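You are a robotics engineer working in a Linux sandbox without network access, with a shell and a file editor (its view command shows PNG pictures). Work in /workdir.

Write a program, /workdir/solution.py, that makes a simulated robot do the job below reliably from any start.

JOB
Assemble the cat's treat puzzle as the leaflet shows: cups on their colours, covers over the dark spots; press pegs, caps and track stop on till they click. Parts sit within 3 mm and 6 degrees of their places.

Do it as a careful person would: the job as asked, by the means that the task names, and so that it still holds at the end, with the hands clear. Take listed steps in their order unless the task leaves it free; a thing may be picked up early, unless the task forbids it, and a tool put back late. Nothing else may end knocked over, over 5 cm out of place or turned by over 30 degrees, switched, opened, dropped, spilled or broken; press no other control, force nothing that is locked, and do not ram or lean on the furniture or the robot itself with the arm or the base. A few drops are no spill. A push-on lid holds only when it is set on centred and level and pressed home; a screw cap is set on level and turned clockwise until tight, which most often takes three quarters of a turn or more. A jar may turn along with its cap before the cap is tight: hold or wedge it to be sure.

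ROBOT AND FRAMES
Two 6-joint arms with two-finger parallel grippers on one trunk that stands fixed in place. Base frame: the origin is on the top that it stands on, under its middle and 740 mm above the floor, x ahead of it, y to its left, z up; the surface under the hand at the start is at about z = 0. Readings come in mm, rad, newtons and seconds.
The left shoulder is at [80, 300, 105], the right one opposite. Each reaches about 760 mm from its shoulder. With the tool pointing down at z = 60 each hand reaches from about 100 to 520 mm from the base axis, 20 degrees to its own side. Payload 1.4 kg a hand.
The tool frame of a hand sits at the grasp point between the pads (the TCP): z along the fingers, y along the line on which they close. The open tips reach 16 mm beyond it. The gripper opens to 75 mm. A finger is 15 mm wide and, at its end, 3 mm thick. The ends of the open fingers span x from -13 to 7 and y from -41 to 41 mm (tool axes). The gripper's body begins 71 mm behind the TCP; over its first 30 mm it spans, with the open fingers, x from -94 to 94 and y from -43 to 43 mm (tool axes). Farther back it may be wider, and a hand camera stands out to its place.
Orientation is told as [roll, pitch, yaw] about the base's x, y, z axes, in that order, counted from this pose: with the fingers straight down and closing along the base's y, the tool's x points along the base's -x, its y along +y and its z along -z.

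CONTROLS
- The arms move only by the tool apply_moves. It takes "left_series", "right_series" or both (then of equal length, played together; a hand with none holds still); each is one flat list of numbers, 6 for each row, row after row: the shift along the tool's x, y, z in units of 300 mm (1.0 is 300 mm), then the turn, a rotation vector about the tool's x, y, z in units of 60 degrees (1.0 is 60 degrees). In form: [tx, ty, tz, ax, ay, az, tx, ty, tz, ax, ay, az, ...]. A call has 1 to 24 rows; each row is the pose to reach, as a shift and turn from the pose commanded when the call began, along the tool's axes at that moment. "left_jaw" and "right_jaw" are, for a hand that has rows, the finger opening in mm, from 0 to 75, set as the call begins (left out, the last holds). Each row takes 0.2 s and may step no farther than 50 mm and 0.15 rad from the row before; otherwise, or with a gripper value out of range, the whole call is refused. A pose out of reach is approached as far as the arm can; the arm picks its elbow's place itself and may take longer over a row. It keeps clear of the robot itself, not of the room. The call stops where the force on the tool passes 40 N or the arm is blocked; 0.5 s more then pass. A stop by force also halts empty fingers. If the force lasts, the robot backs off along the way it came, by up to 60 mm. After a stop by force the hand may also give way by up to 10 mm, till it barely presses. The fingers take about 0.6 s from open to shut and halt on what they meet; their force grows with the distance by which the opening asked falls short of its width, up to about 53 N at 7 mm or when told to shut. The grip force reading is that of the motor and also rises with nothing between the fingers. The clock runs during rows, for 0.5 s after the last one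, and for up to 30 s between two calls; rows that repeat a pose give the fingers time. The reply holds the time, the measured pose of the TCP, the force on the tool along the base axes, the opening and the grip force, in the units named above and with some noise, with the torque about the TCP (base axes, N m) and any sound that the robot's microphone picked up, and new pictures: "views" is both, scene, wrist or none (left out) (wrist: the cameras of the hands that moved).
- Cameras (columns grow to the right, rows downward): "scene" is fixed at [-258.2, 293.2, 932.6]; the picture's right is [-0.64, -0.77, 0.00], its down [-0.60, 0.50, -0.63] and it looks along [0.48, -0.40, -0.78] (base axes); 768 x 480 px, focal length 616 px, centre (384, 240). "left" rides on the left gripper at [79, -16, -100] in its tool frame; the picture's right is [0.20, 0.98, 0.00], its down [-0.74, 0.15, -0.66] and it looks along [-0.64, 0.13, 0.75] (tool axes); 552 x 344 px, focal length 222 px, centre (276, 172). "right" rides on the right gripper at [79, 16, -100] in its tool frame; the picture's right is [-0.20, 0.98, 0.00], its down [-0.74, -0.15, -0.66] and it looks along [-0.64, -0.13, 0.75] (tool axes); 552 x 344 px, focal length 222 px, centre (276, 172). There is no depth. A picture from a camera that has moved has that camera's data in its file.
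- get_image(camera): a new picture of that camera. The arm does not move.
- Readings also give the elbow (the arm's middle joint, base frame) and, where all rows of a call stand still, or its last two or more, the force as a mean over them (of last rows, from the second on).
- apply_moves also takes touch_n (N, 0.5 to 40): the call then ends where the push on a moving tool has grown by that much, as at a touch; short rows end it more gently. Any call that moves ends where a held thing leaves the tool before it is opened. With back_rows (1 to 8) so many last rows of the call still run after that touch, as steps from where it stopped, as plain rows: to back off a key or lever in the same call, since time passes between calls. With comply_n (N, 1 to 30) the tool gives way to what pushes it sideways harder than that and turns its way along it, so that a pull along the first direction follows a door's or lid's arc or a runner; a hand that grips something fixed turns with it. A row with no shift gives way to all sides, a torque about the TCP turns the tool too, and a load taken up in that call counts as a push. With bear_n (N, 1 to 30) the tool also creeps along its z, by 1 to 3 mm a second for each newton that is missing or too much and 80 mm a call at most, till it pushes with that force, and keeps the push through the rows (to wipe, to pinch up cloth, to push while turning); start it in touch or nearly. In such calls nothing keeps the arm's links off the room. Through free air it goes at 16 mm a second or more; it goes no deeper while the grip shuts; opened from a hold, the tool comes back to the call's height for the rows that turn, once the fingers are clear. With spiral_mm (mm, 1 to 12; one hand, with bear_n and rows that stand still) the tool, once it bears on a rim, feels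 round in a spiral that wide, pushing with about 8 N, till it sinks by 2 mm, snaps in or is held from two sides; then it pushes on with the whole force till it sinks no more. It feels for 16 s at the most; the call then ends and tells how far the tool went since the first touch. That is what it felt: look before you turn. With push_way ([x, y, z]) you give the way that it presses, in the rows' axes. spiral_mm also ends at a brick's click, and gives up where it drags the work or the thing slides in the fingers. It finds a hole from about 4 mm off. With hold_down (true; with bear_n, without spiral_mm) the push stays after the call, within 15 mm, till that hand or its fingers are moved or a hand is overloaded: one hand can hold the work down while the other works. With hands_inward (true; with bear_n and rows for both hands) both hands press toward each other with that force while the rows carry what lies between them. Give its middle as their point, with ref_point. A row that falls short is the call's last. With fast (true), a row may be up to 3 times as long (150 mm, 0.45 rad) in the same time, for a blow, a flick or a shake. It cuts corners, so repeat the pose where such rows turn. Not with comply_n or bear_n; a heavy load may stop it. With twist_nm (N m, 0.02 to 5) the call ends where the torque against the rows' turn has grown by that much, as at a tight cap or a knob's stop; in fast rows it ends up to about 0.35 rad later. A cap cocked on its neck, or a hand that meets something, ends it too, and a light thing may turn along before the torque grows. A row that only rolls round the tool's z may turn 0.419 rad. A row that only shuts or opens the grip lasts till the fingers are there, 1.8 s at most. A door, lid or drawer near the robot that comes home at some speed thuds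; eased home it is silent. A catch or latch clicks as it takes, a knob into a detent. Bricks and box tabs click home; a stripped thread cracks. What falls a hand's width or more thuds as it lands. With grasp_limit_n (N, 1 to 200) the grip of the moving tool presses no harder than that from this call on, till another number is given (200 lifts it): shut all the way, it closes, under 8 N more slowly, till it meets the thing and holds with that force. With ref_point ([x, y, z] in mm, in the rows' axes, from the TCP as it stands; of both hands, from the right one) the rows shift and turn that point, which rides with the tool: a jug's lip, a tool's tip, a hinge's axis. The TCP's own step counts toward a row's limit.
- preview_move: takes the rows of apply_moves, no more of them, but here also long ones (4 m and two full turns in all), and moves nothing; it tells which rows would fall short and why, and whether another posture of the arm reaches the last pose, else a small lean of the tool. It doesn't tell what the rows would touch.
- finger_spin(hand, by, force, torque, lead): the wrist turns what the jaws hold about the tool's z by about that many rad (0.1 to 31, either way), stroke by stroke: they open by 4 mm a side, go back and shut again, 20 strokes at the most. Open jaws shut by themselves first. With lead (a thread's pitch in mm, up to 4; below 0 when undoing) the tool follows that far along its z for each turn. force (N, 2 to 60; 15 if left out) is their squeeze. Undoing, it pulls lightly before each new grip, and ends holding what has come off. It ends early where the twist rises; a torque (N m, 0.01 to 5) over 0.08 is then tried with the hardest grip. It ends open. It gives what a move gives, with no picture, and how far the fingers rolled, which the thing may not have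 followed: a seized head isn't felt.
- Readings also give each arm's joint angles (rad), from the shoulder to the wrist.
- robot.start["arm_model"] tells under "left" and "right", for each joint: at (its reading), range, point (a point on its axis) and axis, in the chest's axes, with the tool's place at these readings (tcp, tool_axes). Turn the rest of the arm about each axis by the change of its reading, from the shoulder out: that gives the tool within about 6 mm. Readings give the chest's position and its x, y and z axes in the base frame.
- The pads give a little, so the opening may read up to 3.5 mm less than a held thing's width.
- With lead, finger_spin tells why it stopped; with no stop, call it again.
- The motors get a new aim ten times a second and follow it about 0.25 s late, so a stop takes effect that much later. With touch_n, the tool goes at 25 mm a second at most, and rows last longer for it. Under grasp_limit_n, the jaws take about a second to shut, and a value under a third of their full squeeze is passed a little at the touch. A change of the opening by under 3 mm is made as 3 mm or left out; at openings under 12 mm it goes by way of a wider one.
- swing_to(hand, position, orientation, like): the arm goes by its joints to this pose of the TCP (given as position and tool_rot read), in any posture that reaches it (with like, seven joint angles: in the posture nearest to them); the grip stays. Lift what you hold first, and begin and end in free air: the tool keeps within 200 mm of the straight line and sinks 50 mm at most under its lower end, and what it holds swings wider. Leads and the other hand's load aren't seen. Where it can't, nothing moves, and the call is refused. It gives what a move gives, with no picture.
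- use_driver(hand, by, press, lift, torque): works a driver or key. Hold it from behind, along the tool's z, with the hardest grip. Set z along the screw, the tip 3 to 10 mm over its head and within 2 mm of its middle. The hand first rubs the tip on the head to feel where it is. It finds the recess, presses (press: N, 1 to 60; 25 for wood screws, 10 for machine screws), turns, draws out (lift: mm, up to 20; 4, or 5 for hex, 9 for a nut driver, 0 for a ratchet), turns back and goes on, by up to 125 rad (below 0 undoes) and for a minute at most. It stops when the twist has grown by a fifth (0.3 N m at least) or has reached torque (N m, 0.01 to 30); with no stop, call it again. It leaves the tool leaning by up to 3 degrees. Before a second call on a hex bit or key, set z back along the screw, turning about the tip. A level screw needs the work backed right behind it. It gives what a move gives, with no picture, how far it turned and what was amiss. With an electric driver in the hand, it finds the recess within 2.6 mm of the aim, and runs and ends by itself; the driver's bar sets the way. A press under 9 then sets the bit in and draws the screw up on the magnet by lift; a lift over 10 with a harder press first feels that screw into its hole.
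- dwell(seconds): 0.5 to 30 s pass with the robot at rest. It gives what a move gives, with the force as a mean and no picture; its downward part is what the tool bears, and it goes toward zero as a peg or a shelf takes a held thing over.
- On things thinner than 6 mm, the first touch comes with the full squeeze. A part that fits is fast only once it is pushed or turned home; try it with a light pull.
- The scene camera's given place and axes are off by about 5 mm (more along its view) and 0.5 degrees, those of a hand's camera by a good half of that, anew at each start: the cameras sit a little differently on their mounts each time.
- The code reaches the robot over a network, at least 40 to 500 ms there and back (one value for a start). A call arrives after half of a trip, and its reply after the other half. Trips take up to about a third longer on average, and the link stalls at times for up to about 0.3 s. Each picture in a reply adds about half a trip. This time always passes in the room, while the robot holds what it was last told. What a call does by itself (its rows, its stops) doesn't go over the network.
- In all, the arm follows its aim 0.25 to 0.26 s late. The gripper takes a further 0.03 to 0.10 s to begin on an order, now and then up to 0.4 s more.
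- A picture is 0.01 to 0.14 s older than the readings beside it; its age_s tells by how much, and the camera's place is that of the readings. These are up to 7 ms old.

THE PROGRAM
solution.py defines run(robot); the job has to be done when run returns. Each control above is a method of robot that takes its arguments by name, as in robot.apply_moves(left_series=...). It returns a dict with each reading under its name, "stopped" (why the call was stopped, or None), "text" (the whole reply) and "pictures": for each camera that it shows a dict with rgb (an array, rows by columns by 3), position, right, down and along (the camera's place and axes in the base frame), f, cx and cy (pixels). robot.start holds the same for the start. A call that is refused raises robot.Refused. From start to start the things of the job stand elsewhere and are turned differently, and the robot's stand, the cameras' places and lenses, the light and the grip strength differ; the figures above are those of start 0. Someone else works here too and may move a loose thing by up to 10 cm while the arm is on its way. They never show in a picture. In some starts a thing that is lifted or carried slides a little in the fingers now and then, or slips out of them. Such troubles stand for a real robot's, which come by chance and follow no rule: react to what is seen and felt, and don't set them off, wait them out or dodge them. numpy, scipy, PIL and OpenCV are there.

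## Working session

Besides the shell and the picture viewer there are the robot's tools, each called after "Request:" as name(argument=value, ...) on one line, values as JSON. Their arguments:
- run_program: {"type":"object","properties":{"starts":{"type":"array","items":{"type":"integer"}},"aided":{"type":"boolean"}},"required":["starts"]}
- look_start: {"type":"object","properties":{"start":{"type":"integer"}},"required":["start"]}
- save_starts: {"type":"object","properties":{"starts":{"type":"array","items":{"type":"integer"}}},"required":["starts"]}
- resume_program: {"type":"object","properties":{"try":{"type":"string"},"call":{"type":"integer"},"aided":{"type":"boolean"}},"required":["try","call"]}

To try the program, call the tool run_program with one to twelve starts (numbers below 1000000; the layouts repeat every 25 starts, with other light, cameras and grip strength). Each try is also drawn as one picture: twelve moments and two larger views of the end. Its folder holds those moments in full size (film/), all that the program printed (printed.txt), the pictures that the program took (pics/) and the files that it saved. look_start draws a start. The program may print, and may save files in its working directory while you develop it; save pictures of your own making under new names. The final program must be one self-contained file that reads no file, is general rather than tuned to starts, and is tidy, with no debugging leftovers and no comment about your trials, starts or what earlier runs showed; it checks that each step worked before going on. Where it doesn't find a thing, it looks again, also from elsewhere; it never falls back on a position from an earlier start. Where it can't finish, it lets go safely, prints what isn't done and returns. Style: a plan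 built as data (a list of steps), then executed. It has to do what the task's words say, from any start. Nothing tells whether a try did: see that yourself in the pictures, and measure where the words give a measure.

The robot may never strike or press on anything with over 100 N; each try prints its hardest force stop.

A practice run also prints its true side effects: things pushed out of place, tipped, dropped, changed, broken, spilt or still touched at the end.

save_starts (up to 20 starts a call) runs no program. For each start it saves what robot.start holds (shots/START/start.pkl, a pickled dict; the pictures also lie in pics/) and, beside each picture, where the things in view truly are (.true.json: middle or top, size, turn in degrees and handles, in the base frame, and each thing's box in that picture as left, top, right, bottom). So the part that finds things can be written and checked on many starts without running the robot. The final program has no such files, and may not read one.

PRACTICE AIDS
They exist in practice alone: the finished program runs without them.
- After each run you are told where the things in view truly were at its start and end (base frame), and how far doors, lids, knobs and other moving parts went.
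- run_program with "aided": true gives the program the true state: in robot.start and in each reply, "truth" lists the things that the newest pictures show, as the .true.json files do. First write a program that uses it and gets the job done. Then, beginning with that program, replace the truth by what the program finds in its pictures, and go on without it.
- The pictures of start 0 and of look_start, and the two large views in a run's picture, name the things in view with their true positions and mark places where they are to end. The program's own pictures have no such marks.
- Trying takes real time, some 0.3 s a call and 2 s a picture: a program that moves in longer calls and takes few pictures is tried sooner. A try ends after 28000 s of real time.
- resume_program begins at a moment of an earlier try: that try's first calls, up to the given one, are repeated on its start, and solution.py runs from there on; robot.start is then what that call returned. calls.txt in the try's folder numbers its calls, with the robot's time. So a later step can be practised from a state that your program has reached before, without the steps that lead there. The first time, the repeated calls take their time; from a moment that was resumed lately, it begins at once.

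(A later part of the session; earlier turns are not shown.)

```bash
cd /workdir/src; cat world.py spot.py room.py plan.py
```

```text
from find import *

# ---------------------------------------------------------------- what is known of the table
PARKED = np.array([0.0, -0.35, 1.25, 1.2, 0.0, 0.0])
KINDS = {  # where the fingers hold it, its width there, its length, the squeeze (N), and how many turns look alike
    "slider": ((0, 0, 20), 18, 32, 200, 2), "stop": ((0, 0, 28), 20, 42, 200, 24), "cover": ((44, 0, 15.5), 13.6, 26, 200, 1),
    "cap": ((0, 0, 8), 22, 18, 200, 24), "peg": ((0, 0, 25), 16.6, 37, 200, 24), "cup": ((0, 0, 33), 44, 44, 18, 24)}


class Part:
    """A part: its pose `t` in the base frame, or in the board's frame once it is mounted."""

    def __init__(self, kind, colour, t=None):
        self.kind, self.colour, self.t = kind, colour, t
        self.shapes = part_shapes(kind, colour)
        self.points = np.concatenate([s.points for s in self.shapes])
        grip, self.width, self.length, self.squeeze, self.symmetry = KINDS[kind]
        self.grip, self.round = np.array(grip, float), self.symmetry == 24
        self.mounted = self.lost = False

    def middle(self):
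        return carry(self.t, self.points.mean(0))

    def resting(self, place, yaw, tilt, level=0.0):
        """Its pose on a level surface with the grip point over `place`, tipped by `tilt` toward `yaw`."""
        axes = rot(2, yaw) @ rot(1, tilt)
        height = level - ((self.points - self.grip) @ rot(1, tilt)[2]).min()
        place = np.asarray(place, float)[..., :2]
        return pose(np.concatenate([place, np.full(place.shape[:-1] + (1,), height)], -1) - axes @ self.grip, axes)

    def rests(self, fallen, level):
        """The poses in which it may lie on a level surface."""
        lying = {"peg": 94, "stop": 90}.get(self.kind)
        tilts = (0, lying or 90, 180) if fallen else (0, lying) if lying else (0,)
        turns = {tilt: 24 if tilt % 180 else 24 // self.symmetry for tilt in tilts}
        return [self.resting((0, 0), k * np.pi / 12, deg(tilt), level) for tilt, count in turns.items() for k in range(count)]


def in_own_axes(t, shift, turn):
    """A covariance in the pose's own axes, from standard deviations along and about the outer axes."""
    axes = np.kron(np.eye(2), t[:3, :3])
    return axes.T @ np.diag(np.r_[np.broadcast_to(shift, 3), np.broadcast_to(turn, 3)] ** 2) @ axes


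class World:
    def __init__(self, robot):
        self.robot = robot
        self.gauge = Gauge(robot.start)
        self.arms = {hand: Arm(robot, hand, self.gauge) for hand in HANDS}
        self.parts = []
        self.leaflet = []

    def loose(self, colour=None):
        return [part for part in self.parts if not part.mounted and colour in (None, part.colour)]

    def leaflet_bodies(self):
        """The leaning leaflet as steps, with a margin."""
        return [carry(t, block((z * 0.53 - 22, 200), (-222, 222), (z + 10,))) for z in range(0, 270, 10) for t in self.leaflet]

    def level_at(self, place):
        """The height of the surface at a place: the board's top or the table."""
        return BOARD_TOP * (np.abs(carry(inv(self.gauge.board()), place)[:2]) < (180, 100)).all()

    def gripper_mask(self, picture, hand, opening):
        tool = inv(self.gauge.mount(hand))
        return cv2.dilate(picture.cover([carry(tool, s.points) for s in gripper_shapes(opening)]), np.ones((5, 5), np.uint8))

    def picture(self, arm, held=()):
        """The hand's newest picture, with the gripper and what it holds masked out."""
        if arm.hand not in arm.reply["pictures"]:
            arm.stay(look=True)
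        picture = Picture(arm.reply["pictures"][arm.hand])
        picture.stance = arm.stance()
        tool = inv(self.gauge.mount(arm.hand))
        picture.gripper = self.gripper_mask(picture, arm.hand, arm.opening)
        picture.hidden = cv2.dilate(picture.gripper | picture.cover([carry(tool, points) for points in held]), np.ones((7, 7), np.uint8))
        return picture

    def sight_fingers(self, arm, picture):
        """Learn where the camera sits from where it sees the fingers."""
        def model(x):
            return inv(self.gauge.mount(arm.hand, x))

        guess, slope = self.gauge.expect(model)
        spread = slope @ self.gauge.cov @ slope.T
        fit = fit_outline(picture, gripper_shapes(arm.opening), guess, spread, (10, 6, 4, 2.5, 2), hidden=0 * picture.hidden, noise=2.5)
        if fit.share > 0.55:
            self.gauge.learn(model, guess, spread, fit)
        return fit

    def fit_board(self, picture, reach=0):
        """Fit the board's outline in a hand's picture; with a reach (pixels), it may lie that far off."""
        def model(x):
            return inv(picture.stance.camera(x)) @ self.gauge.board(x)

        shapes = BOARD + [Shape(carry(p.t, s.points), p.colour, weight=0) for p in self.parts if p.mounted for s in p.shapes]
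        guess, slope = self.gauge.expect(model)
        spread = slope @ self.gauge.cov @ slope.T
        if reach == np.inf:
            camera = picture.stance.camera()
            _, x, y, yaw = match_board(picture, camera, self.gauge.x[-1] + deg(np.arange(-12, 13, 3)))
            fit = fit_outline(picture, shapes, guess, spread, (12, 9, 6, 4, 2.5, 2), inv(camera) @ pose((x, y, BOARD_TOP), rot(2, yaw)))
        elif reach:
            start = slide_onto_edges(picture, shapes, guess, reach, turns=deg([-4, -2, 0, 2, 4]))
            fit = fit_outline(picture, shapes, guess, spread, (9, 6, 4, 2.5, 2), start)
        else:
            fit = fit_outline(picture, shapes, guess, spread)
        fit.lesson, fit.trusted = (model, guess, spread), fit.agree >= 60 and fit.share > 0.45
        return fit

    def sight_board(self, picture, reach=0):
        fit = self.fit_board(picture, reach)
        if fit.trusted:
            self.gauge.learn(*fit.lesson, fit)
        return fit

    def sight_part(self, picture, part, t, shift, turn, reach=0):
        """Fit a part near the pose t (base frame), given how far off that may be."""
        def model(x):
            return inv(picture.stance.camera(x)) @ t

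        guess, slope = self.gauge.expect(model)
        spread = slope @ self.gauge.cov @ slope.T + in_own_axes(t, shift, turn)
        start = slide_onto_edges(picture, part.shapes, guess, reach, picture.gripper) if reach else guess
        fit = fit_outline(picture, part.shapes, guess, spread, (5, 3, 2, 2), start, picture.gripper)
        fit.pose = picture.stance.camera() @ fit.t
        return fit
from world import *

# ---------------------------------------------------------------- spotting loose parts
KIND_OF = {"teal": "slider", "black": "stop", "purple": "cover", "white": "cap", "orange": "peg", **dict.fromkeys(WELLS, "cup")}


def rod(a, b, radius):
    """A box round the line from a to b: its pose and half sizes."""
    along = unit(np.subtract(b, a) + 1e-6)
    across = unit(np.cross(along, (0.3, 0.9, 0.1)))
    return pose(np.add(a, b) / 2, np.c_[across, np.cross(along, across), along]), (radius, radius, np.linalg.norm(np.subtract(b, a)) / 2 + radius / 2)


def scenery(world, hand, q):
    """Boxes round the robot and the leaflet."""
    boxes = [rod((28, 0, 0), (-112, 0, 400), 32), rod((0, 0, 0), (0, 0, 60), 52)]
    boxes += [(t @ pose(rotation=rot(1, deg(28))) @ pose((0, 0, 150)), (7, 215, 154)) for t in world.leaflet]
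    for name, base in ARM_BASE.items():
        shoulder, elbow, knuckle, tool = world.gauge.frames(name, q if name == hand else PARKED)
        boxes += [(pose((*base, 0)), (43, 106, 12)), rod((*base, 20), (*base, 110), 52), rod(shoulder, elbow, 45), rod(elbow, knuckle, 50)]
        if name != hand:
            boxes.append(rod(knuckle, tool[:3, 3], 95))
    return boxes


def behind(picture, camera, boxes):
    """Which pixels look at one of the boxes."""
    rays = picture.rays(np.stack(np.meshgrid(np.arange(0.5, picture.width, 2), np.arange(0.5, picture.height, 2)), -1)).astype(np.float32)
    hit = np.zeros(rays.shape[:2], bool)
    for t, half in boxes:
        local = inv(t) @ camera
        ways = rays @ local[:3, :3].T.astype(np.float32) + 1e-9
        ends = [(side * np.array(half) - local[:3, 3]).astype(np.float32) / ways for side in (-1, 1)]
        hit |= np.maximum(np.minimum(*ends).max(-1), 0) < np.maximum(*ends).min(-1)
    return cv2.resize(hit.astype(np.uint8), (picture.width, picture.height), interpolation=cv2.INTER_NEAREST)


def on_plane(picture, camera, pixel, height):
    way = camera[:3, :3] @ picture.rays(pixel)
    return camera[:3, 3] + way * (height - camera[2, 3]) / min(way[2], -1e-3)


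def colour_mask(picture, colour, hidden):
    """The pixels that may belong to a part of this colour; white and black are judged against their surroundings."""
    if colour not in ("white", "black"):
        return (likeness(picture.hsv, colour) > 0.4) & (hidden == 0)
    value = picture.hsv[..., 2]
    grey = cv2.inpaint(cv2.resize((value * 255).astype(np.uint8), None, fx=0.25, fy=0.25), hidden[::4, ::4], 2, cv2.INPAINT_TELEA)
    ratio = value * 255 / (cv2.resize(cv2.medianBlur(grey, 25), value.shape[::-1]) + 1.0)
    if colour == "white":
        mask = (ratio > 1.1) & (picture.hsv[..., 1] < 0.33)
    else:
        mask = (ratio < 0.55) & (picture.hsv[..., 1] * value < 0.1)
    return cv2.morphologyEx((mask & (hidden == 0)).astype(np.uint8), cv2.MORPH_OPEN, np.ones((3, 3), np.uint8)) > 0


def overlap(picture, part, seen_at, blob, hidden, corner):
    """How well the part's shadow image covers a blob in a window, and how far the blob's middle lies from its middle."""
    drawn = np.zeros(blob.shape, np.uint8)
    for shape in part.shapes:
        if shape.solid:
            pixels = picture.hull(carry(seen_at, shape.points))[1] - corner
            cv2.fillConvexPoly(drawn, np.round(pixels * 8).astype(np.int32), 1, shift=3)
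    whole = drawn.sum()
    drawn = (drawn > 0) & (hidden == 0)
    if drawn.sum() < max(0.45 * whole, 8):
        return 0.0, np.zeros(2)
    return (drawn & blob).sum() / (drawn | blob).sum(), (np.argwhere(blob).mean(0) - np.argwhere(drawn).mean(0))[::-1]


def spot(world, picture, colours, fallen=False):
    """The loose parts of these colours that a picture shows; with `fallen`, in any way of lying and on the board too."""
    camera, board = picture.stance.camera(), world.gauge.board()
    boxes = scenery(world, picture.stance.hand, picture.stance.joints())
    if fallen:
        alike = [s.points for s in BOARD if s.colour in colours or (s.colour == "brown" and "black" in colours)]
        alike += [carry(p.t, s.points) for p in world.parts if p.mounted for s in p.shapes]
        hidden = cv2.dilate(picture.cover([carry(inv(camera) @ board, points) for points in alike]), np.ones((3, 3), np.uint8))
    else:
        hidden = behind(picture, camera, [(board @ pose((0, 0, -14)), (184, 104, 18)), (board @ pose((-88, TRACK, 5)), (94, 32, 8))])
    hidden = np.pad(((hidden | picture.hidden | behind(picture, camera, boxes)) > 0).astype(np.uint8), 60, constant_values=1)
    found = []
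    for colour in colours:
        mask = colour_mask(picture, colour, hidden[60:-60, 60:-60])
        count, labels, stats, middles = cv2.connectedComponentsWithStats(cv2.morphologyEx(mask.astype(np.uint8), cv2.MORPH_CLOSE, np.ones((3, 3), np.uint8)))
        labels = np.pad(labels, 60)
        for n in range(1, count):
            part = Part(KIND_OF[colour], colour)
            level = world.level_at(on_plane(picture, camera, middles[n], BOARD_TOP + 12)) if fallen else 0.0
            place = on_plane(picture, camera, middles[n], level + 12)
            far = np.linalg.norm(place - camera[:3, 3])
            scale = picture.f / carry(inv(camera), place)[2]
            size = stats[n, 4] / scale ** 2 / np.ptp(part.points, axis=0)[[0, 2]].prod()
            if not (far < 520 and camera[2, 3] - level > 0.33 * far and -60 < place[0] < 725 and 0.2 < size < 4 and stats[n, 4] > 30):
                continue
            corner, pad = stats[n, :2], min(int(25 * scale), 60)
            window = np.s_[corner[1] + 60 - pad:corner[1] + 60 + stats[n, 3] + pad, corner[0] + 60 - pad:corner[0] + 60 + stats[n, 2] + pad]
            blob, tries = labels[window] == n, []
            for t in part.rests(fallen, level):
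                pixel = middles[n]
                for _ in range(2):
                    middle = carry(t, part.points).mean(0)
                    t = shifted(t, on_plane(picture, camera, pixel, middle[2]) - middle)
                    score, off = overlap(picture, part, inv(camera) @ t, blob, hidden[window], corner - pad)
                    pixel = pixel + off
                tries.append((score, t))
            tries.sort(key=lambda o: -o[0])
            fits = [world.sight_part(picture, part, t, (5, 5, 0.3), (0.003, 0.003, 0.2)) for score, t in tries[:4] if score > max(0.4, tries[0][0] - 0.1)]
            if fits:
                fit = max(fits, key=lambda f: f.agree * f.share)
                match = overlap(picture, part, fit.t, blob, hidden[window], corner - pad)[0]
                part.t, part.far, part.worth = fit.pose, far, ramp(match, 0.3 if part.kind == "cup" else 0.4, 0.8) * ramp(fit.share, 0.3, 0.8)
                found.append(part)
    return found


def tally(sightings, colour, others):
    """Gather the sightings of one colour into parts, the surest first, leaving out those where another part lies."""
    groups = []
    for part in sorted((p for p in sightings if p.colour == colour), key=lambda p: -p.worth):
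        near = [g for g in groups if np.linalg.norm(g[0].middle() - part.middle()) < 22]
        if near:
            near[0].append(part)
        elif all(np.linalg.norm(p.middle() - part.middle()) > (p.width + part.width) * 0.55 for p in others):
            groups.append([part])
    parts = []
    for group in groups:
        weights = np.array([(p.worth + 0.01) / p.far ** 2 for p in group])
        axes = np.array([p.t[:3, 2 if p.round else 0] for p in group])
        best = group[(((axes @ axes.T > 0.95) + np.eye(len(group)) / 9) @ weights).argmax()]
        part = Part(best.kind, colour, shifted(best.t, (np.average([p.middle() for p in group], 0, weights) - best.middle()) * (1, 1, 0)))
        part.worth = sum(p.worth for p in group)
        parts.append(part)
    return sorted(parts, key=lambda p: -p.worth)
from spot import *

# ---------------------------------------------------------------- keeping clear of things
SPREAD = np.array([2.0, 8.0, 22.0, 42.0, 60.0])  # how far the height map is widened for each size of ball


def hand_balls(hand, opening, held=()):
    """The hand and what it holds as balls in the tool's frame: x, y, z, radius, size class."""
    balls = []
    for z, near, far, outer in [(16, 4.5, -4.5, 2.7), (10, 5.4, -9.7, 3.7), (4, 5.6, -14.7, 4.8), (-8, 4.7, -25.8, 7.2),
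                                (-19, 4.8, -37, 11.4), (-31, 4.9, -50, 16), (-46, 4.5, -70, 23), (-61, 3.9, -92, 26)]:
        for x in np.linspace(near, far, 2 + int((near - far) / 17)):
            balls += [(x, side * (opening / 2 + outer), z, 0 if z > 0 else 2, 0 if z > 0 else 1) for side in (-1, 1)]
    balls += [(x, y, -82, 19, 2) for x in (-78, -44, -12) for y in (-36, 0, 36)]
    side = -1 if hand == "left" else 1
    balls += [(84, 19 * side, -111, 19, 2), (40, 10 * side, -112, 12, 2), (-44, 0, -128, 34, 3), (-44, 0, -166, 38, 3)]
    for points in held:
        balls += [(*points[k], 0, 1) for k in np.unique((points @ np.r_[np.eye(3), block(*[(-1, 1)] * 3), -np.eye(3)].T).argmax(0))]
    return np.array(balls)


def from_segment(points, a, b):
    along = b - a
    share = np.clip(((points - a) * along).sum(-1) / ((along * along).sum(-1) + 1e-9), 0, 1)
    return np.linalg.norm(points - a - share[..., None] * along, axis=-1)


class Room:
    """A height map of the table with all that stands on it, but for one part."""

    CELL, LOW, SIZE = 2.0, np.array([-300.0, -1100.0]), (560, 1100)

    def __init__(self, world, without=None, floor=0):
        self.gauge = world.gauge
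        board = world.gauge.board()
        bodies = [carry(board, s.points) for s in BOARD] + world.leaflet_bodies()
        bodies += [lathe([(55, 0), (55, 20)]), lathe([(40, 0), (40, 100)])]
        for hand, (x, y) in ARM_BASE.items():
            plate = block((x - 39, x + 43), (y - 98, y + 98), (0, 60))
            bodies += [plate, carry(self.gauge.footing(hand), plate)]
        for part in world.parts:
            if part is not without and not part.lost:
                bodies += [carry(board @ part.t if part.mounted else part.t, s.points) for s in part.shapes]
        heights = np.full(self.SIZE, 255, np.uint8)
        self.paint(heights, block((-260, 745), (min(board[1, 3] - 740, -420), max(board[1, 3] + 740, 420)), (floor,)))
        for points in sorted(bodies, key=lambda p: p[:, 2].max()):
            if points[:, 2].max() > floor:
                self.paint(heights, points)
        discs = [cv2.getStructuringElement(cv2.MORPH_ELLIPSE, (int(2 * r / self.CELL) + 1,) * 2) for r in SPREAD]
        self.maps = np.array([cv2.dilate(heights, disc) for disc in discs]).astype(np.int16)
        self.maps[self.maps == 255] = 2000

    def paint(self, heights, points):
        corners = cv2.convexHull(np.round((points[:, :2] - self.LOW)[:, ::-1] / self.CELL).astype(np.int32))
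        cv2.fillConvexPoly(heights, corners, int(np.clip(np.round(points[:, 2].max()), 0, 255)))

    def height(self, points, size):
        cells = np.clip(np.round((points[..., :2] - self.LOW) / self.CELL).astype(int), 0, np.array(self.SIZE) - 1)
        return self.maps[size, cells[..., 0], cells[..., 1]]

    def clearance(self, hand, q, balls):
        """For postures q (n, 6): the height above things straight below, the same for things nearby, and the gap to the robot."""
        shoulder, elbow, knuckle, tool = self.gauge.frames(hand, q)
        base = carry(self.gauge.footing(hand), (*ARM_BASE[hand], 105))
        wrist = tool[:, :3, 3] - tool[:, :3, :3] @ TCP_FROM_WRIST
        inward = np.cross(np.cross((0, 0, 1), unit(shoulder - base)), unit(wrist - knuckle))
        links = np.stack([wrist - 58 * inward, knuckle, 0.7 * knuckle + 0.3 * elbow, 0.35 * knuckle + 0.65 * elbow, elbow], 1)
        points = np.concatenate([carry(tool, balls[:, :3]), links], 1).astype(np.float32)
        radii, sizes = np.r_[balls[:, 3], [40] * 5], np.r_[balls[:, 4], [3] * 5].astype(int)
        bottoms = points[..., 2] - radii
        near = self.height(points, sizes + 1)
        *joints, other = self.gauge.frames(HANDS[1 - HANDS.index(hand)], PARKED)
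        joints.append(other[:3, 3])
        rods = [(np.array([28.0, 0, 0]), np.array([-112.0, 0, 400]), 25)] + [(a, b, 75) for a, b in zip(joints, joints[1:])]
        gap = np.full(len(q), 60.0)
        for a, b, radius in rods:
            close = from_segment(points[:, -7:], a, b).min(1) < radius + 260
            gap[close] = np.minimum(gap[close], (from_segment(points[close], a, b) - radii).min(1) - radius)
        close = from_segment(tool[:, :3, 3], shoulder, elbow) < 290
        own = np.minimum(from_segment(points[close, :-4], shoulder[close, None], elbow[close, None]) - 42,
                         np.linalg.norm(points[close, :-4] - base, axis=-1) - 68)
        gap[close] = np.minimum(gap[close], (own - radii[:-4]).min(1))
        return (bottoms - self.height(points, sizes)).min(1), np.where((near > 3) | (sizes > 0), bottoms - near, 99).min(1), gap

    def posture_costs(self, hand, tools, balls, rise=40):
        """The cost of working at each tool pose and coming down onto it from above; infinite where that can't be done."""
        low, high = self.gauge.joints(hand, tools), self.gauge.joints(hand, shifted(tools, (0, 0, rise)))
        margin = np.minimum(joint_margin(low), joint_margin(high))
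        costs = np.full(len(tools), np.inf)
        can = np.flatnonzero((margin > 0.05) & (np.abs(high - low).max(-1, initial=0, where=margin[:, None] > 0) < 0.7))
        if len(can):
            below, nearby, gap = self.clearance(hand, low[can], balls)
            gap = np.minimum(gap, self.clearance(hand, high[can], balls[::3])[2])
            cost = 3 * ramp(margin[can], 0.2, 0.05) + 3 * ramp(nearby, 6, -10) + 5 * ramp(gap, 22, 5)
            costs[can] = np.where((below > -0.5) & (gap > 5), cost, np.inf)
        return costs

    def route(self, hand, start, goal, balls):
        """A joint path from start to goal that keeps clear, as low and short as it can be; None if there is none."""
        def raised(q, by):
            up = joints_for(hand, shifted(forward(hand, q), (0, 0, by)))
            return np.clip(up, JOINT_LOW + 0.05, JOINT_HIGH - 0.05) if np.isfinite(up).all() else q - (0, by / 600, 0, 0, 0, 0)

        ways = [[raised(start, a), raised(goal, b)] for a, b in ((0, 0), (25, 25), (50, 10), (10, 50), (55, 55), (90, 90), (140, 140), (200, 200))]
        for lean, elbow in ((0.1, 1.4), (-0.2, 1.3), (0.5, 0.9)):
            high = [np.array([q[0], lean, elbow, 1.3, 0, q[5]]) for q in (start, goal)]
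            ways += [[raised(start, by), *vias, raised(goal, by)] for by in (10, 70) for vias in (high, [np.mean(high, 0)])]
        best = (np.inf, None)
        for way in ways:
            stops = [start, *way, goal]
            path = np.concatenate([np.linspace(a, b, 2 + int((np.abs(b - a) * (1, 1, 1, 0.6, 0.5, 0.3)).max() / 0.025))[1:] for a, b in zip(stops, stops[1:])])
            if len(path) < best[0]:
                below, nearby, gap = self.clearance(hand, path, balls)
                lowest = (self.gauge.tool(hand, path)[:, 2] @ np.c_[balls[:, :3], np.ones(len(balls))].T - balls[:, 3]).min(1)
                cost = len(path) + (8 * ramp(nearby, 16, -5) + 12 * ramp(below, 16, 0) + 4 * ramp(gap, 25, 5) + 2 * ramp(lowest, 62, 45)).sum()
                if below.min() > min(1, below[0] - 1) and gap.min() > min(4, gap[0] - 1) and cost < best[0]:
                    best = (cost, path)
        return best[1]
from room import *

# ---------------------------------------------------------------- choosing holds, and stops on the table in between
PAD = np.array([-1.0, 0.0, 11.5])  # the point between the fingertips that goes on a part's grip point
YAWS = deg(np.arange(0, 360, 15))
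LEANS = (-53, -45, -30, -15, 0, 15, 30, 37, 45)
BETWEEN = (np.arange(24)[:, None] - np.arange(24)) % 24
REGRASP = 14.0
UP, SIDE, OVER = range(3)


def hold_of(part, yaw, lean):
    """The tool's pose in the part's frame."""
    axes = tool_axes(yaw, lean)
    return pose(part.grip - axes @ PAD, axes)


def rest_of(t):
    return UP if t[2, 2] > 0.7 else OVER if t[2, 2] < -0.7 else SIDE


def turned_to(t, direction):
    """A round part's pose, turned about its axis till its y axis lies nearest to that direction."""
    x, y, _ = t[:3, :3].T @ direction
    return t @ pose(rotation=rot(2, np.arctan2(-x, y)))


class Transfer:
    """The cheapest way for a part from where it lies to its poses on the board, over free spots where it is taken anew.

    A mode is a way of resting (the part's tilt) together with a lean of the tool."""

    def __init__(self, world, part, goals):
        self.world, self.part, self.goals = world, part, goals
        self.room = Room(world, part)
        self.balls = {hand: hand_balls(hand, part.width + 13) for hand in HANDS}
        self.tilts = {UP: (0,), SIDE: (0, 90, -90), OVER: (0, 90, -90, 180)}[rest_of(part.t)]
        self.modes = [(tilt, lean) for tilt in self.tilts for lean in LEANS]
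        tilts, leans = np.array(self.modes).T
        self.rests = np.abs(tilts) // 90
        misfit = np.abs(wrap(deg((leans - tilts)[:, None] - (leans - tilts))))
        links = np.where(misfit < deg(9), misfit * 25, np.inf)
        self.turnable = np.where((self.rests[:, None] != SIDE) | (np.arange(24) == 0), 0, np.inf)
        self.spots = self.free_spots()
        costs = self.costs_at(self.spots)
        last = np.full((2, len(self.modes), 24), np.inf)
        for n, hand in enumerate(HANDS):
            for m, lean in enumerate(LEANS):
                if abs(lean) <= 30:
                    last[n, m] = self.goal_costs(hand, hold_of(part, YAWS, deg(lean)))
        last = last.reshape(2, len(self.modes), part.symmetry, -1).min(2)
        self.holding = last = np.tile(last, part.symmetry)
        for _ in range(3):
            picks = (costs[..., None] + (self.holding + self.turnable)[:, None][..., BETWEEN]).min((0, 3))
            self.lying = REGRASP + np.stack([picks[:, self.rests == rest].min(1, initial=np.inf) for rest in range(3)], 1)
            if part.round:
                self.lying[:, ::2] = self.lying[:, ::2].min(-1, keepdims=True)
            puts = (costs[..., None] + self.lying[:, self.rests][..., BETWEEN]).min((1, 3)) + self.turnable
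            self.holding = np.minimum(last, (links[..., None] + puts[:, None]).min(2))

    def free_spots(self):
        """Up to 28 places on the table, roomy ones first, spread over both arms' reach."""
        grid = np.stack(np.meshgrid(np.arange(120, 560, 20.0), self.world.gauge.x[-2] + np.arange(-540, 541, 20.0)), -1).reshape(-1, 2)
        free = cv2.distanceTransform((self.room.maps[0] == 0).astype(np.uint8), cv2.DIST_L2, 5) * Room.CELL
        space = free[tuple(np.round((grid - Room.LOW) / Room.CELL).astype(int).T)]
        reach = np.min([np.linalg.norm(grid - base, axis=1) for base in ARM_BASE.values()], 0)
        worth = np.minimum(space, 110) - 0.1 * np.abs(reach - 290)
        spots = []
        for k in np.argsort(-worth):
            apart = all(np.linalg.norm(grid[k] - s) > 65 for s in spots)
            if space[k] > np.linalg.norm((self.part.points - self.part.grip)[:, :2], axis=1).max() + 24 and apart and len(spots) < 28:
                spots.append(grid[k])
        return np.array(spots)

    def tools_at(self, places, turn=0.0, level=0.0):
        """Tool poses for each place, mode and yaw."""
        return np.stack([self.part.resting(places[:, None], turn + YAWS + np.pi * (tilt < 0), deg(tilt), level) @ hold_of(self.part, 0, deg(lean - tilt))
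                         for tilt, lean in self.modes], 1)

    def costs_at(self, places, turn=0.0, level=0.0):
        tools = self.tools_at(places, turn, level)
        costs = np.array([self.room.posture_costs(hand, tools.reshape(-1, 4, 4), self.balls[hand]) for hand in HANDS])
        return costs.reshape(2, *tools.shape[:3]) + (np.array(self.modes)[:, 1:] / 30) ** 2

    def goal_costs(self, hand, holds, turn=np.eye(4)):
        tools = [self.world.gauge.board() @ goal @ turn @ holds for goal in self.goals]
        balls = hand_balls(hand, self.part.width + 9)
        costs = np.max([self.room.posture_costs(hand, t, balls) + (np.arccos(np.clip(-t[:, 2, 2], -1, 1)) / 0.17) ** 2 for t in tools], 0)
        return costs + (self.part.kind == "cover") * (2 * holds[..., 0, 0] ** 2 + 3 * ramp(holds[..., 0, 0], 0, 1))

    def picks(self):
        """The ways to take the part, best first: cost, hand, tool pose and the width between the fingers."""
        part, rest = self.part, rest_of(self.part.t)
        turn = np.arctan2(*part.t[1::-1, 2 if rest == SIDE else 0])
        place, level = carry(part.t, part.grip)[None], carry(part.t, part.points)[:, 2].min()
        after = self.holding + self.turnable
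        after = after.min(-1, keepdims=True) if part.round and rest != SIDE else after
        costs = self.costs_at(place, turn, level)[:, 0] + after + np.where(self.rests == rest, 0, np.inf)[:, None]
        tools = self.tools_at(place, turn, level)[0]
        options = [(costs[n, m, k], HANDS[n], tools[m, k], part.width) for n, m, k in np.argwhere(np.isfinite(costs))]
        if rest == SIDE and part.round:
            leans = np.tile(LEANS, 2)
            axes = tool_axes(turn + np.repeat([-1, 1], len(LEANS)) * np.pi / 2, deg(leans))
            tools = pose(carry(part.t, (0, 0, part.length / 2)) - axes @ PAD, axes)
            for hand in HANDS:
                costs = self.room.posture_costs(hand, tools, hand_balls(hand, part.length + 13)) + (leans / 30) ** 2
                options += [(cost + self.lying[:, SIDE].min() + 2 * REGRASP, hand, t, part.length) for cost, t in zip(costs, tools)]
        return sorted((o for o in options if np.isfinite(o[0])), key=lambda o: o[0])

    def puts(self, hand, held):
        """Where to bring a part with the pose `held` in the tool's frame, best first: cost, whether it is the goal, turn or pose."""
        part, hold = self.part, inv(held)
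        turns = pose(rotation=rot(2, np.arange(part.symmetry) * 2 * np.pi / part.symmetry))
        options = [(cost, True, turn) for cost, turn in zip(self.goal_costs(hand, hold, turns), turns)]
        for tilt in self.tilts:
            for off in (0, -8, 8) if part.round else (0,):
                poses = part.resting(self.spots[:, None], YAWS + np.pi * (tilt < 0), deg(tilt + off)).reshape(-1, 4, 4)
                tools = poses @ hold
                costs = self.room.posture_costs(hand, tools, self.balls[hand]) + self.lying[:, abs(tilt) // 90].ravel() + abs(off) / 2
                costs += np.linalg.norm(tools[:, :2, 3] - self.world.arms[hand].tool[:2, 3], axis=1) / 250
                options += [(costs[k], False, poses[k]) for k in np.argsort(costs)[:6]]
        return sorted((o for o in options if np.isfinite(o[0])), key=lambda o: o[0])
```

```bash
cd /workdir/src; cat handle.py survey.py
```

```text
from plan import *

# ---------------------------------------------------------------- taking, carrying and setting down
RISE = np.array([0.0, 0.0, 40.0])
UPWARD = np.array([0.0, 0.0, 1.0])
TIPS = np.array([(6.2, 16.0), (-7.3, 16.0)])  # x and z of a fingertip's corners


class Trouble(Exception):
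    """Something did not go as planned; the step is begun anew from what is seen then."""


class Hands:
    """Moves of the two arms, one at a time, and the part that is in hand with its pose `held` in the tool's frame."""

    def __init__(self, world):
        self.world, self.gauge = world, world.gauge
        self.arm = self.part = self.held = self.doubt = self.width = None

    def held_bodies(self):
        return [carry(self.held, s.points) for s in self.part.shapes] if self.part else []

    def look(self):
        return self.world.picture(self.arm, self.held_bodies())

    def use(self, hand, room):
        if self.arm is not None and self.arm.hand != hand:
            self.travel(PARKED, room, look=False)
        self.arm = self.world.arms[hand]

    def travel(self, goal, room, jaw=None, look=True):
        """Go to these joint angles by a clear way."""
        arm = self.arm
        if not arm.synced:
            arm.sync()
        path = room.route(arm.hand, arm.q, goal, hand_balls(arm.hand, max(arm.opening, jaw or 0), self.held_bodies()))
        if path is None:
            raise Trouble("no clear way")
        arm.follow(path, rest=int(look), look=look, jaw=jaw)
        self.check_hold()
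        if arm.halted:
            raise Trouble("the arm was stopped on its way")

    def go(self, tool, room, jaw=None):
        goal = self.gauge.joints(self.arm.hand, tool)
        if joint_margin(goal) < 0.01:
            raise Trouble("out of reach")
        self.travel(goal, room, jaw)

    def slide(self, tool, speed=14, look=False, **options):
        """Go straight to a tool pose, as far as the joints allow."""
        path = self.arm.line(tool)
        path = path[:np.r_[joint_margin(path) > 0.005, False].argmin()]
        if len(path):
            self.arm.follow(path, speed, rest=int(look), look=look, **options)
        self.check_hold()

    def check_hold(self):
        if self.part and self.arm.opening < self.width / 2:
            self.part.t, self.part.lost = self.arm.tool @ self.held, True
            self.part = None
            raise Trouble("the part slipped out")

    def touch_down(self, tool, point):
        """Come down past a tool pose till something stops the hand; gives the height above that pose, or None."""
        for depth in (4.5, 9, 14):
            self.arm.nudge(shifted(tool, -depth * UPWARD), point, rows=4, free=False)
            height = -self.arm.miss(tool, point)[2]
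            if height > 2.3 - depth:
                return height
        return None

    def feel_table(self, tool):
        """Set the open fingertips on the table at this tool pose, to learn its true height."""
        arm = self.arm
        tips = np.array([(x, side * (arm.opening / 2 + 1), z) for x, z in TIPS for side in (-1, 1)])
        level = shifted(tool, -carry(tool, tips)[:, 2].min() * UPWARD)
        self.slide(shifted(level, 4 * UPWARD))
        self.touch_down(level, PAD)
        stance, tip = arm.stance(), pose(tips[carry(arm.tool, tips)[:, 2].argmin()])
        height = (arm.tool @ tip)[2, 3]
        dbg("table at %.1f" % height)  #D
        if abs(height) > 5:
            raise Trouble("the table is not where it should be")
        self.gauge.learn_place(lambda x: stance.tool(x) @ tip, UPWARD[None], -0.2, 0.4)

    def grasp(self, part, hold, width, picture):
        """Come down on a part that the picture shows, shut the fingers and lift it. `hold` is the tool's pose on it."""
        arm = self.arm
        if part.kind in ("peg", "stop", "cap") and part.middle()[2] < BOARD_TOP:
            self.feel_table(part.t @ hold)
            part.t = self.world.sight_part(picture, part, part.t, (3, 3, 0.1), (0.003, 0.003, 0.05)).pose
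        self.slide(part.t @ hold, 10)
        tool = part.t @ hold
        if arm.halted or arm.settle(tool, PAD, within=1.5, tries=2) > 4:
            raise Trouble("the hand did not get down to the part")
        arm.stay(3, jaw=0, grasp_limit_n=part.squeeze)
        held, self.width = inv(arm.tool) @ part.t, arm.opening
        dbg("grasp", (inv(tool) @ arm.tool)[:3, 3], "opening", arm.opening)  #D
        if not width - 5 < arm.opening < width + 3:
            arm.stay(3, jaw=width + 15)
            raise Trouble("the fingers did not close on the part")
        if part.round and width == part.width:
            held = turned_to(held, (0, 1, 0))
            held = held @ pose(part.grip, rot(0, -np.arcsin(-held[1, 2]))) @ pose(-part.grip)
        held[1, 3] -= carry(held, part.grip if width == part.width else (0, 0, part.length / 2))[1]
        self.part, self.held, part.mounted = part, held, False
        self.doubt = in_own_axes(held, (1.2, 0.4, 0.6), (0.01, 0.02, 0.03))
        self.slide(shifted(tool, RISE), look=True)
        self.sight_held(self.look(), fresh=True)

    def sight_held(self, picture, fresh=False):
        """Refine the pose of the part in hand if it has just been taken; find it again if it has slid."""
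        shapes, tool = self.part.shapes, inv(self.gauge.mount(self.arm.hand))
        guess = tool @ self.held
        fit = fit_outline(picture, shapes, guess, self.doubt, (4, 3, 2, 2), None, picture.gripper)
        loose = in_own_axes(self.held, (3, 0.4, 3), (0.02, 0.12, 0.06))
        start = slide_onto_edges(picture, shapes, guess, 14, picture.gripper, deg([-12, -6, 0, 6, 12]))
        other = fit_outline(picture, shapes, guess, loose, (5, 3, 2, 2), start, picture.gripper)
        apart = np.abs(picture.project(carry(other.t, self.part.points)) - picture.project(carry(fit.t, self.part.points))).mean()
        slid = other.agree > 1.2 * fit.agree + 6 and other.share > 0.45 and apart > 0.7
        dbg_held(self, picture, fit, other, apart, slid)  #D
        if slid or fresh:
            fit = other if slid else fit
            self.held, self.doubt = inv(tool) @ fit.t, fit.cov

    def learn_height(self, point, above):
        """Take in a touch: this point of the part lies lower in the hand than was thought, by `above`."""
        axes = (self.arm.tool @ self.held)[:3, :3]
        h = np.r_[axes[2], np.cross(point, axes[2])]
        gain = self.doubt @ h / (h @ self.doubt @ h + 0.8 ** 2)
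        self.held, self.doubt = self.held @ twist(-above * gain), self.doubt - np.outer(gain, h @ self.doubt)

    def release(self, clear=13):
        """Let go of the part where it is, and rise."""
        arm, part = self.arm, self.part
        part.t, self.part = arm.tool @ self.held, None
        arm.stay(2, jaw=self.width + clear + 2)
        self.slide(shifted(arm.tool, RISE), look=True)

    def set_down(self, t, room):
        """Put the part in hand on the table at the pose t."""
        part = self.part
        self.go(shifted(t @ inv(self.held), RISE * 0.7), room)
        self.sight_held(self.look())
        tool = t @ inv(self.held)
        self.slide(shifted(tool, 3 * UPWARD), 10)
        height = self.touch_down(tool, PAD)
        dbg("down at", height)  #D
        if height is None or height > 6:
            raise Trouble("the place is not free")
        self.release()
        rest = rest_of(part.t)
        tilt = rest_of(part.t) * 90 + 4 * (rest == SIDE and part.kind == "peg")
        part.t = part.resting(carry(part.t, part.grip), np.arctan2(*part.t[1::-1, 2 if rest == SIDE else 0]) + np.pi * (rest == OVER), deg(tilt))
from handle import *

# ---------------------------------------------------------------- looking round
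LANDMARKS = np.array([(*place, 0) for place in [*WELLS.values(), *POSTS, STOP_HOLE, PINS[0], (-170, TRACK), (-83, TRACK), (145, -70)]])


class Survey:
    """Views of the table from the hands' cameras, and how often each patch of it has been seen."""

    def __init__(self, hands):
        self.hands, self.world, self.gauge = hands, hands.world, hands.gauge
        self.views = []
        self.random = np.random.default_rng(0)

    def lay_out(self):
        """The patches of the table where a loose part may lie."""
        cells = block(np.arange(0, 700, 30.0), self.gauge.x[-2] + np.arange(-630, 631, 30.0), (10,))
        self.cells = cells[Room(self.world).height(cells, 0) < 45]
        self.seen = np.zeros(len(self.cells))

    def in_sight(self, hand, cameras, points):
        """From 0 to 1 for each camera pose and point: how well the point shows there."""
        lens = Picture(self.world.robot.start["pictures"][hand])
        mask = self.world.gripper_mask(lens, hand, 75)
        seen_at = carry(inv(cameras), points)
        pixels, far = lens.project(seen_at), np.linalg.norm(seen_at, axis=-1)
        steep = (cameras[:, None, 2, 3] - points[:, 2]) / far
        return lens.inside(pixels, 14) * (lens.at(mask, pixels) == 0) * (seen_at[..., 2] > 0) * ramp(far, 560, 380) * ramp(steep, 0.35, 0.65)

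    def stands(self, hand, room):
        """Postures from which a hand's camera looks down on the table."""
        q = self.random.uniform((-2.0, -0.7, 0.7, -0.4, -0.7, -1.95), (2.0, 1.2, 2.6, 1.43, 0.7, 1.95), (16000, 6))
        tools, mount = self.gauge.tool(hand, q), self.gauge.mount(hand)
        q = q[(tools[:, 2, 3] > 95) & (tools[:, 2, 3] < 280) & (tools[:, 2, :3] @ mount[:3, 2] < -0.55) & (tools[:, 2, 2] < -0.6)]
        below, nearby, gap = room.clearance(hand, q, hand_balls(hand, 75))
        q = q[(below > 15) & (nearby > 5) & (gap > 35)]
        return q, self.gauge.tool(hand, q) @ mount

    def view(self, q, room, reach=0):
        hands = self.hands
        hands.travel(q, room, jaw=75)
        picture = hands.look()
        fit = self.world.sight_board(picture, reach)
        self.views.append(picture)
        self.seen += self.in_sight(hands.arm.hand, picture.stance.camera()[None], self.cells)[0]
        return picture, fit

    def calibrate(self, hand, room):
        """Look at the board from postures that differ as much as they can."""
        self.hands.use(hand, room)
        q, cameras = self.stands(hand, room)
        shows = self.in_sight(hand, cameras, carry(self.gauge.board(), LANDMARKS)).mean(1)
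        covers = self.in_sight(hand, cameras, self.cells)
        novelty, good = np.full(len(q), 1.0), 0
        for _ in range(12):
            worth = ramp(shows / shows.max(), 0.15, 0.75) * novelty * (1 + covers @ 0.3 ** self.seen / 150) if good > 1 else shows * np.minimum(novelty, 0.6)
            k = worth.argmax()
            novelty = np.minimum(novelty if good else 9, np.linalg.norm((q - q[k]) * (1, 1.5, 1, 1, 1, 0.5), axis=1))
            picture, fit = self.view(q[k], room, np.inf if good < 1 else 0 if fit.trusted else 15)
            dbg(hand, "cal", fit.agree, fit.seen)  #D
            good += fit.trusted
            if good <= 2:
                self.world.sight_fingers(self.hands.arm, picture)
            if good == 6:
                return
        raise Trouble("the board was not seen well enough")

    def sweep(self, hand, room, wanted, least):
        """Take the view that shows most of the wanted patches, if it shows enough of them."""
        q, cameras = self.stands(hand, room)
        worth = self.in_sight(hand, cameras, self.cells) @ wanted
        if worth.max() < least:
            return None
        self.hands.use(hand, room)
        return self.view(q[worth.argmax()], room)[0]

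    def find_board(self):
        """A first fix from the scene camera; the leaflet may stand anywhere behind the board."""
        scene = Picture(self.world.robot.start["pictures"]["scene"])
        yaw = match_board(scene, scene.place, deg(np.arange(0, 360, 8)))[3]
        self.gauge.set_board(*match_board(scene, scene.place, yaw + deg(np.arange(-6, 7, 2)))[1:])
        self.lay_out()
        self.world.leaflet = [pose((505, self.gauge.x[-2] + side, 0)) for side in (-130, 130)]

    def find_leaflet(self, room):
        sheet = carry(pose((545, self.gauge.x[-2], 0), rot(1, deg(28))), block((0,), (-180, -60, 60, 180), (30, 110, 190)))

        def shows(picture):
            seen_at = carry(inv(picture.stance.camera()), sheet)
            pixels = picture.project(seen_at)
            return (picture.inside(pixels) & (picture.at(picture.hidden, pixels) == 0) & (seen_at[:, 2] > 50)).sum()

        q, cameras = self.stands(self.hands.arm.hand, room)
        seen_at = carry(inv(cameras), sheet)
        self.view(q[(self.views[-1].inside(self.views[-1].project(seen_at), 10) & (seen_at[..., 1] < 0)).sum(1).argmax()], room)
        self.hands.travel(PARKED, room, look=False)
        scene = Picture(self.world.robot.get_image(camera="scene")["pictures"]["scene"])
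        views = [(p, p.stance.camera()) for p in sorted(self.views, key=shows)[-3:]] + [(scene, scene.place)]
        leaflet, match = match_leaflet(views, self.gauge.x[-2])
        dbg("leaflet", leaflet[:2, 3], match)  #D
        if match > 0.35:
            self.world.leaflet = [leaflet]

    def take_stock(self, counts):
        """Calibrate both arms on the board, look over the whole table and list the parts, `counts` of each colour."""
        self.find_board()
        room = Room(self.world, floor=55)
        hands = sorted(HANDS, key=lambda hand: -abs(ARM_BASE[hand][1] - self.gauge.x[-2]))
        self.hands.use(hands[1], room)
        for hand in hands:
            self.calibrate(hand, room)
            for _ in range(5):
                if self.sweep(hand, room, ramp(self.seen, 1.4, 0.3), 14) is None:
                    break
        self.find_leaflet(room)
        sightings = [part for picture in self.views for part in spot(self.world, picture, counts)]
        for colour, count in counts.items():
            self.world.parts += [p for p in tally(sightings, colour, self.world.parts)[:count] if p.worth > 0.3 or p.kind == "cup"]
        dbg_stock(self)  #D
        self.views.clear()

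    def search(self, colour, near, refuted):
        """Look for a part that is not where it should be: round that place first, then everywhere."""
        world, room = self.world, Room(self.world, floor=55)
        self.lay_out()
        pictures, sightings = [self.hands.look()], []
        others = [p for p in world.loose() if not p.lost]
        for radius, enough in ((150, 0.8), (150, 1.8), (2000, 0.8), (2000, 1.8)):
            for hand in sorted(HANDS, key=lambda hand: hand != self.hands.arm.hand):
                for _ in range(6):
                    sightings += [p for picture in pictures for p in spot(world, picture, [colour], fallen=True)]
                    found = [p for p in tally(sightings, colour, others) if all(np.linalg.norm(p.middle() - place) > 12 for place in refuted)]
                    dbg("search", colour, [(p.middle().round(), round(p.worth, 2)) for p in found[:3]])  #D
                    if found and found[0].worth > (0.7 if enough < 1 else 0.35):
                        return found[0]
                    wanted = (self.seen < enough) * (np.linalg.norm((self.cells - near)[:, :2], axis=1) < radius)
                    picture = self.sweep(hand, room, wanted, 5)
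                    pictures = [picture] if picture else []
                    self.views.clear()
                    if not pictures:
                        break
        return None
```

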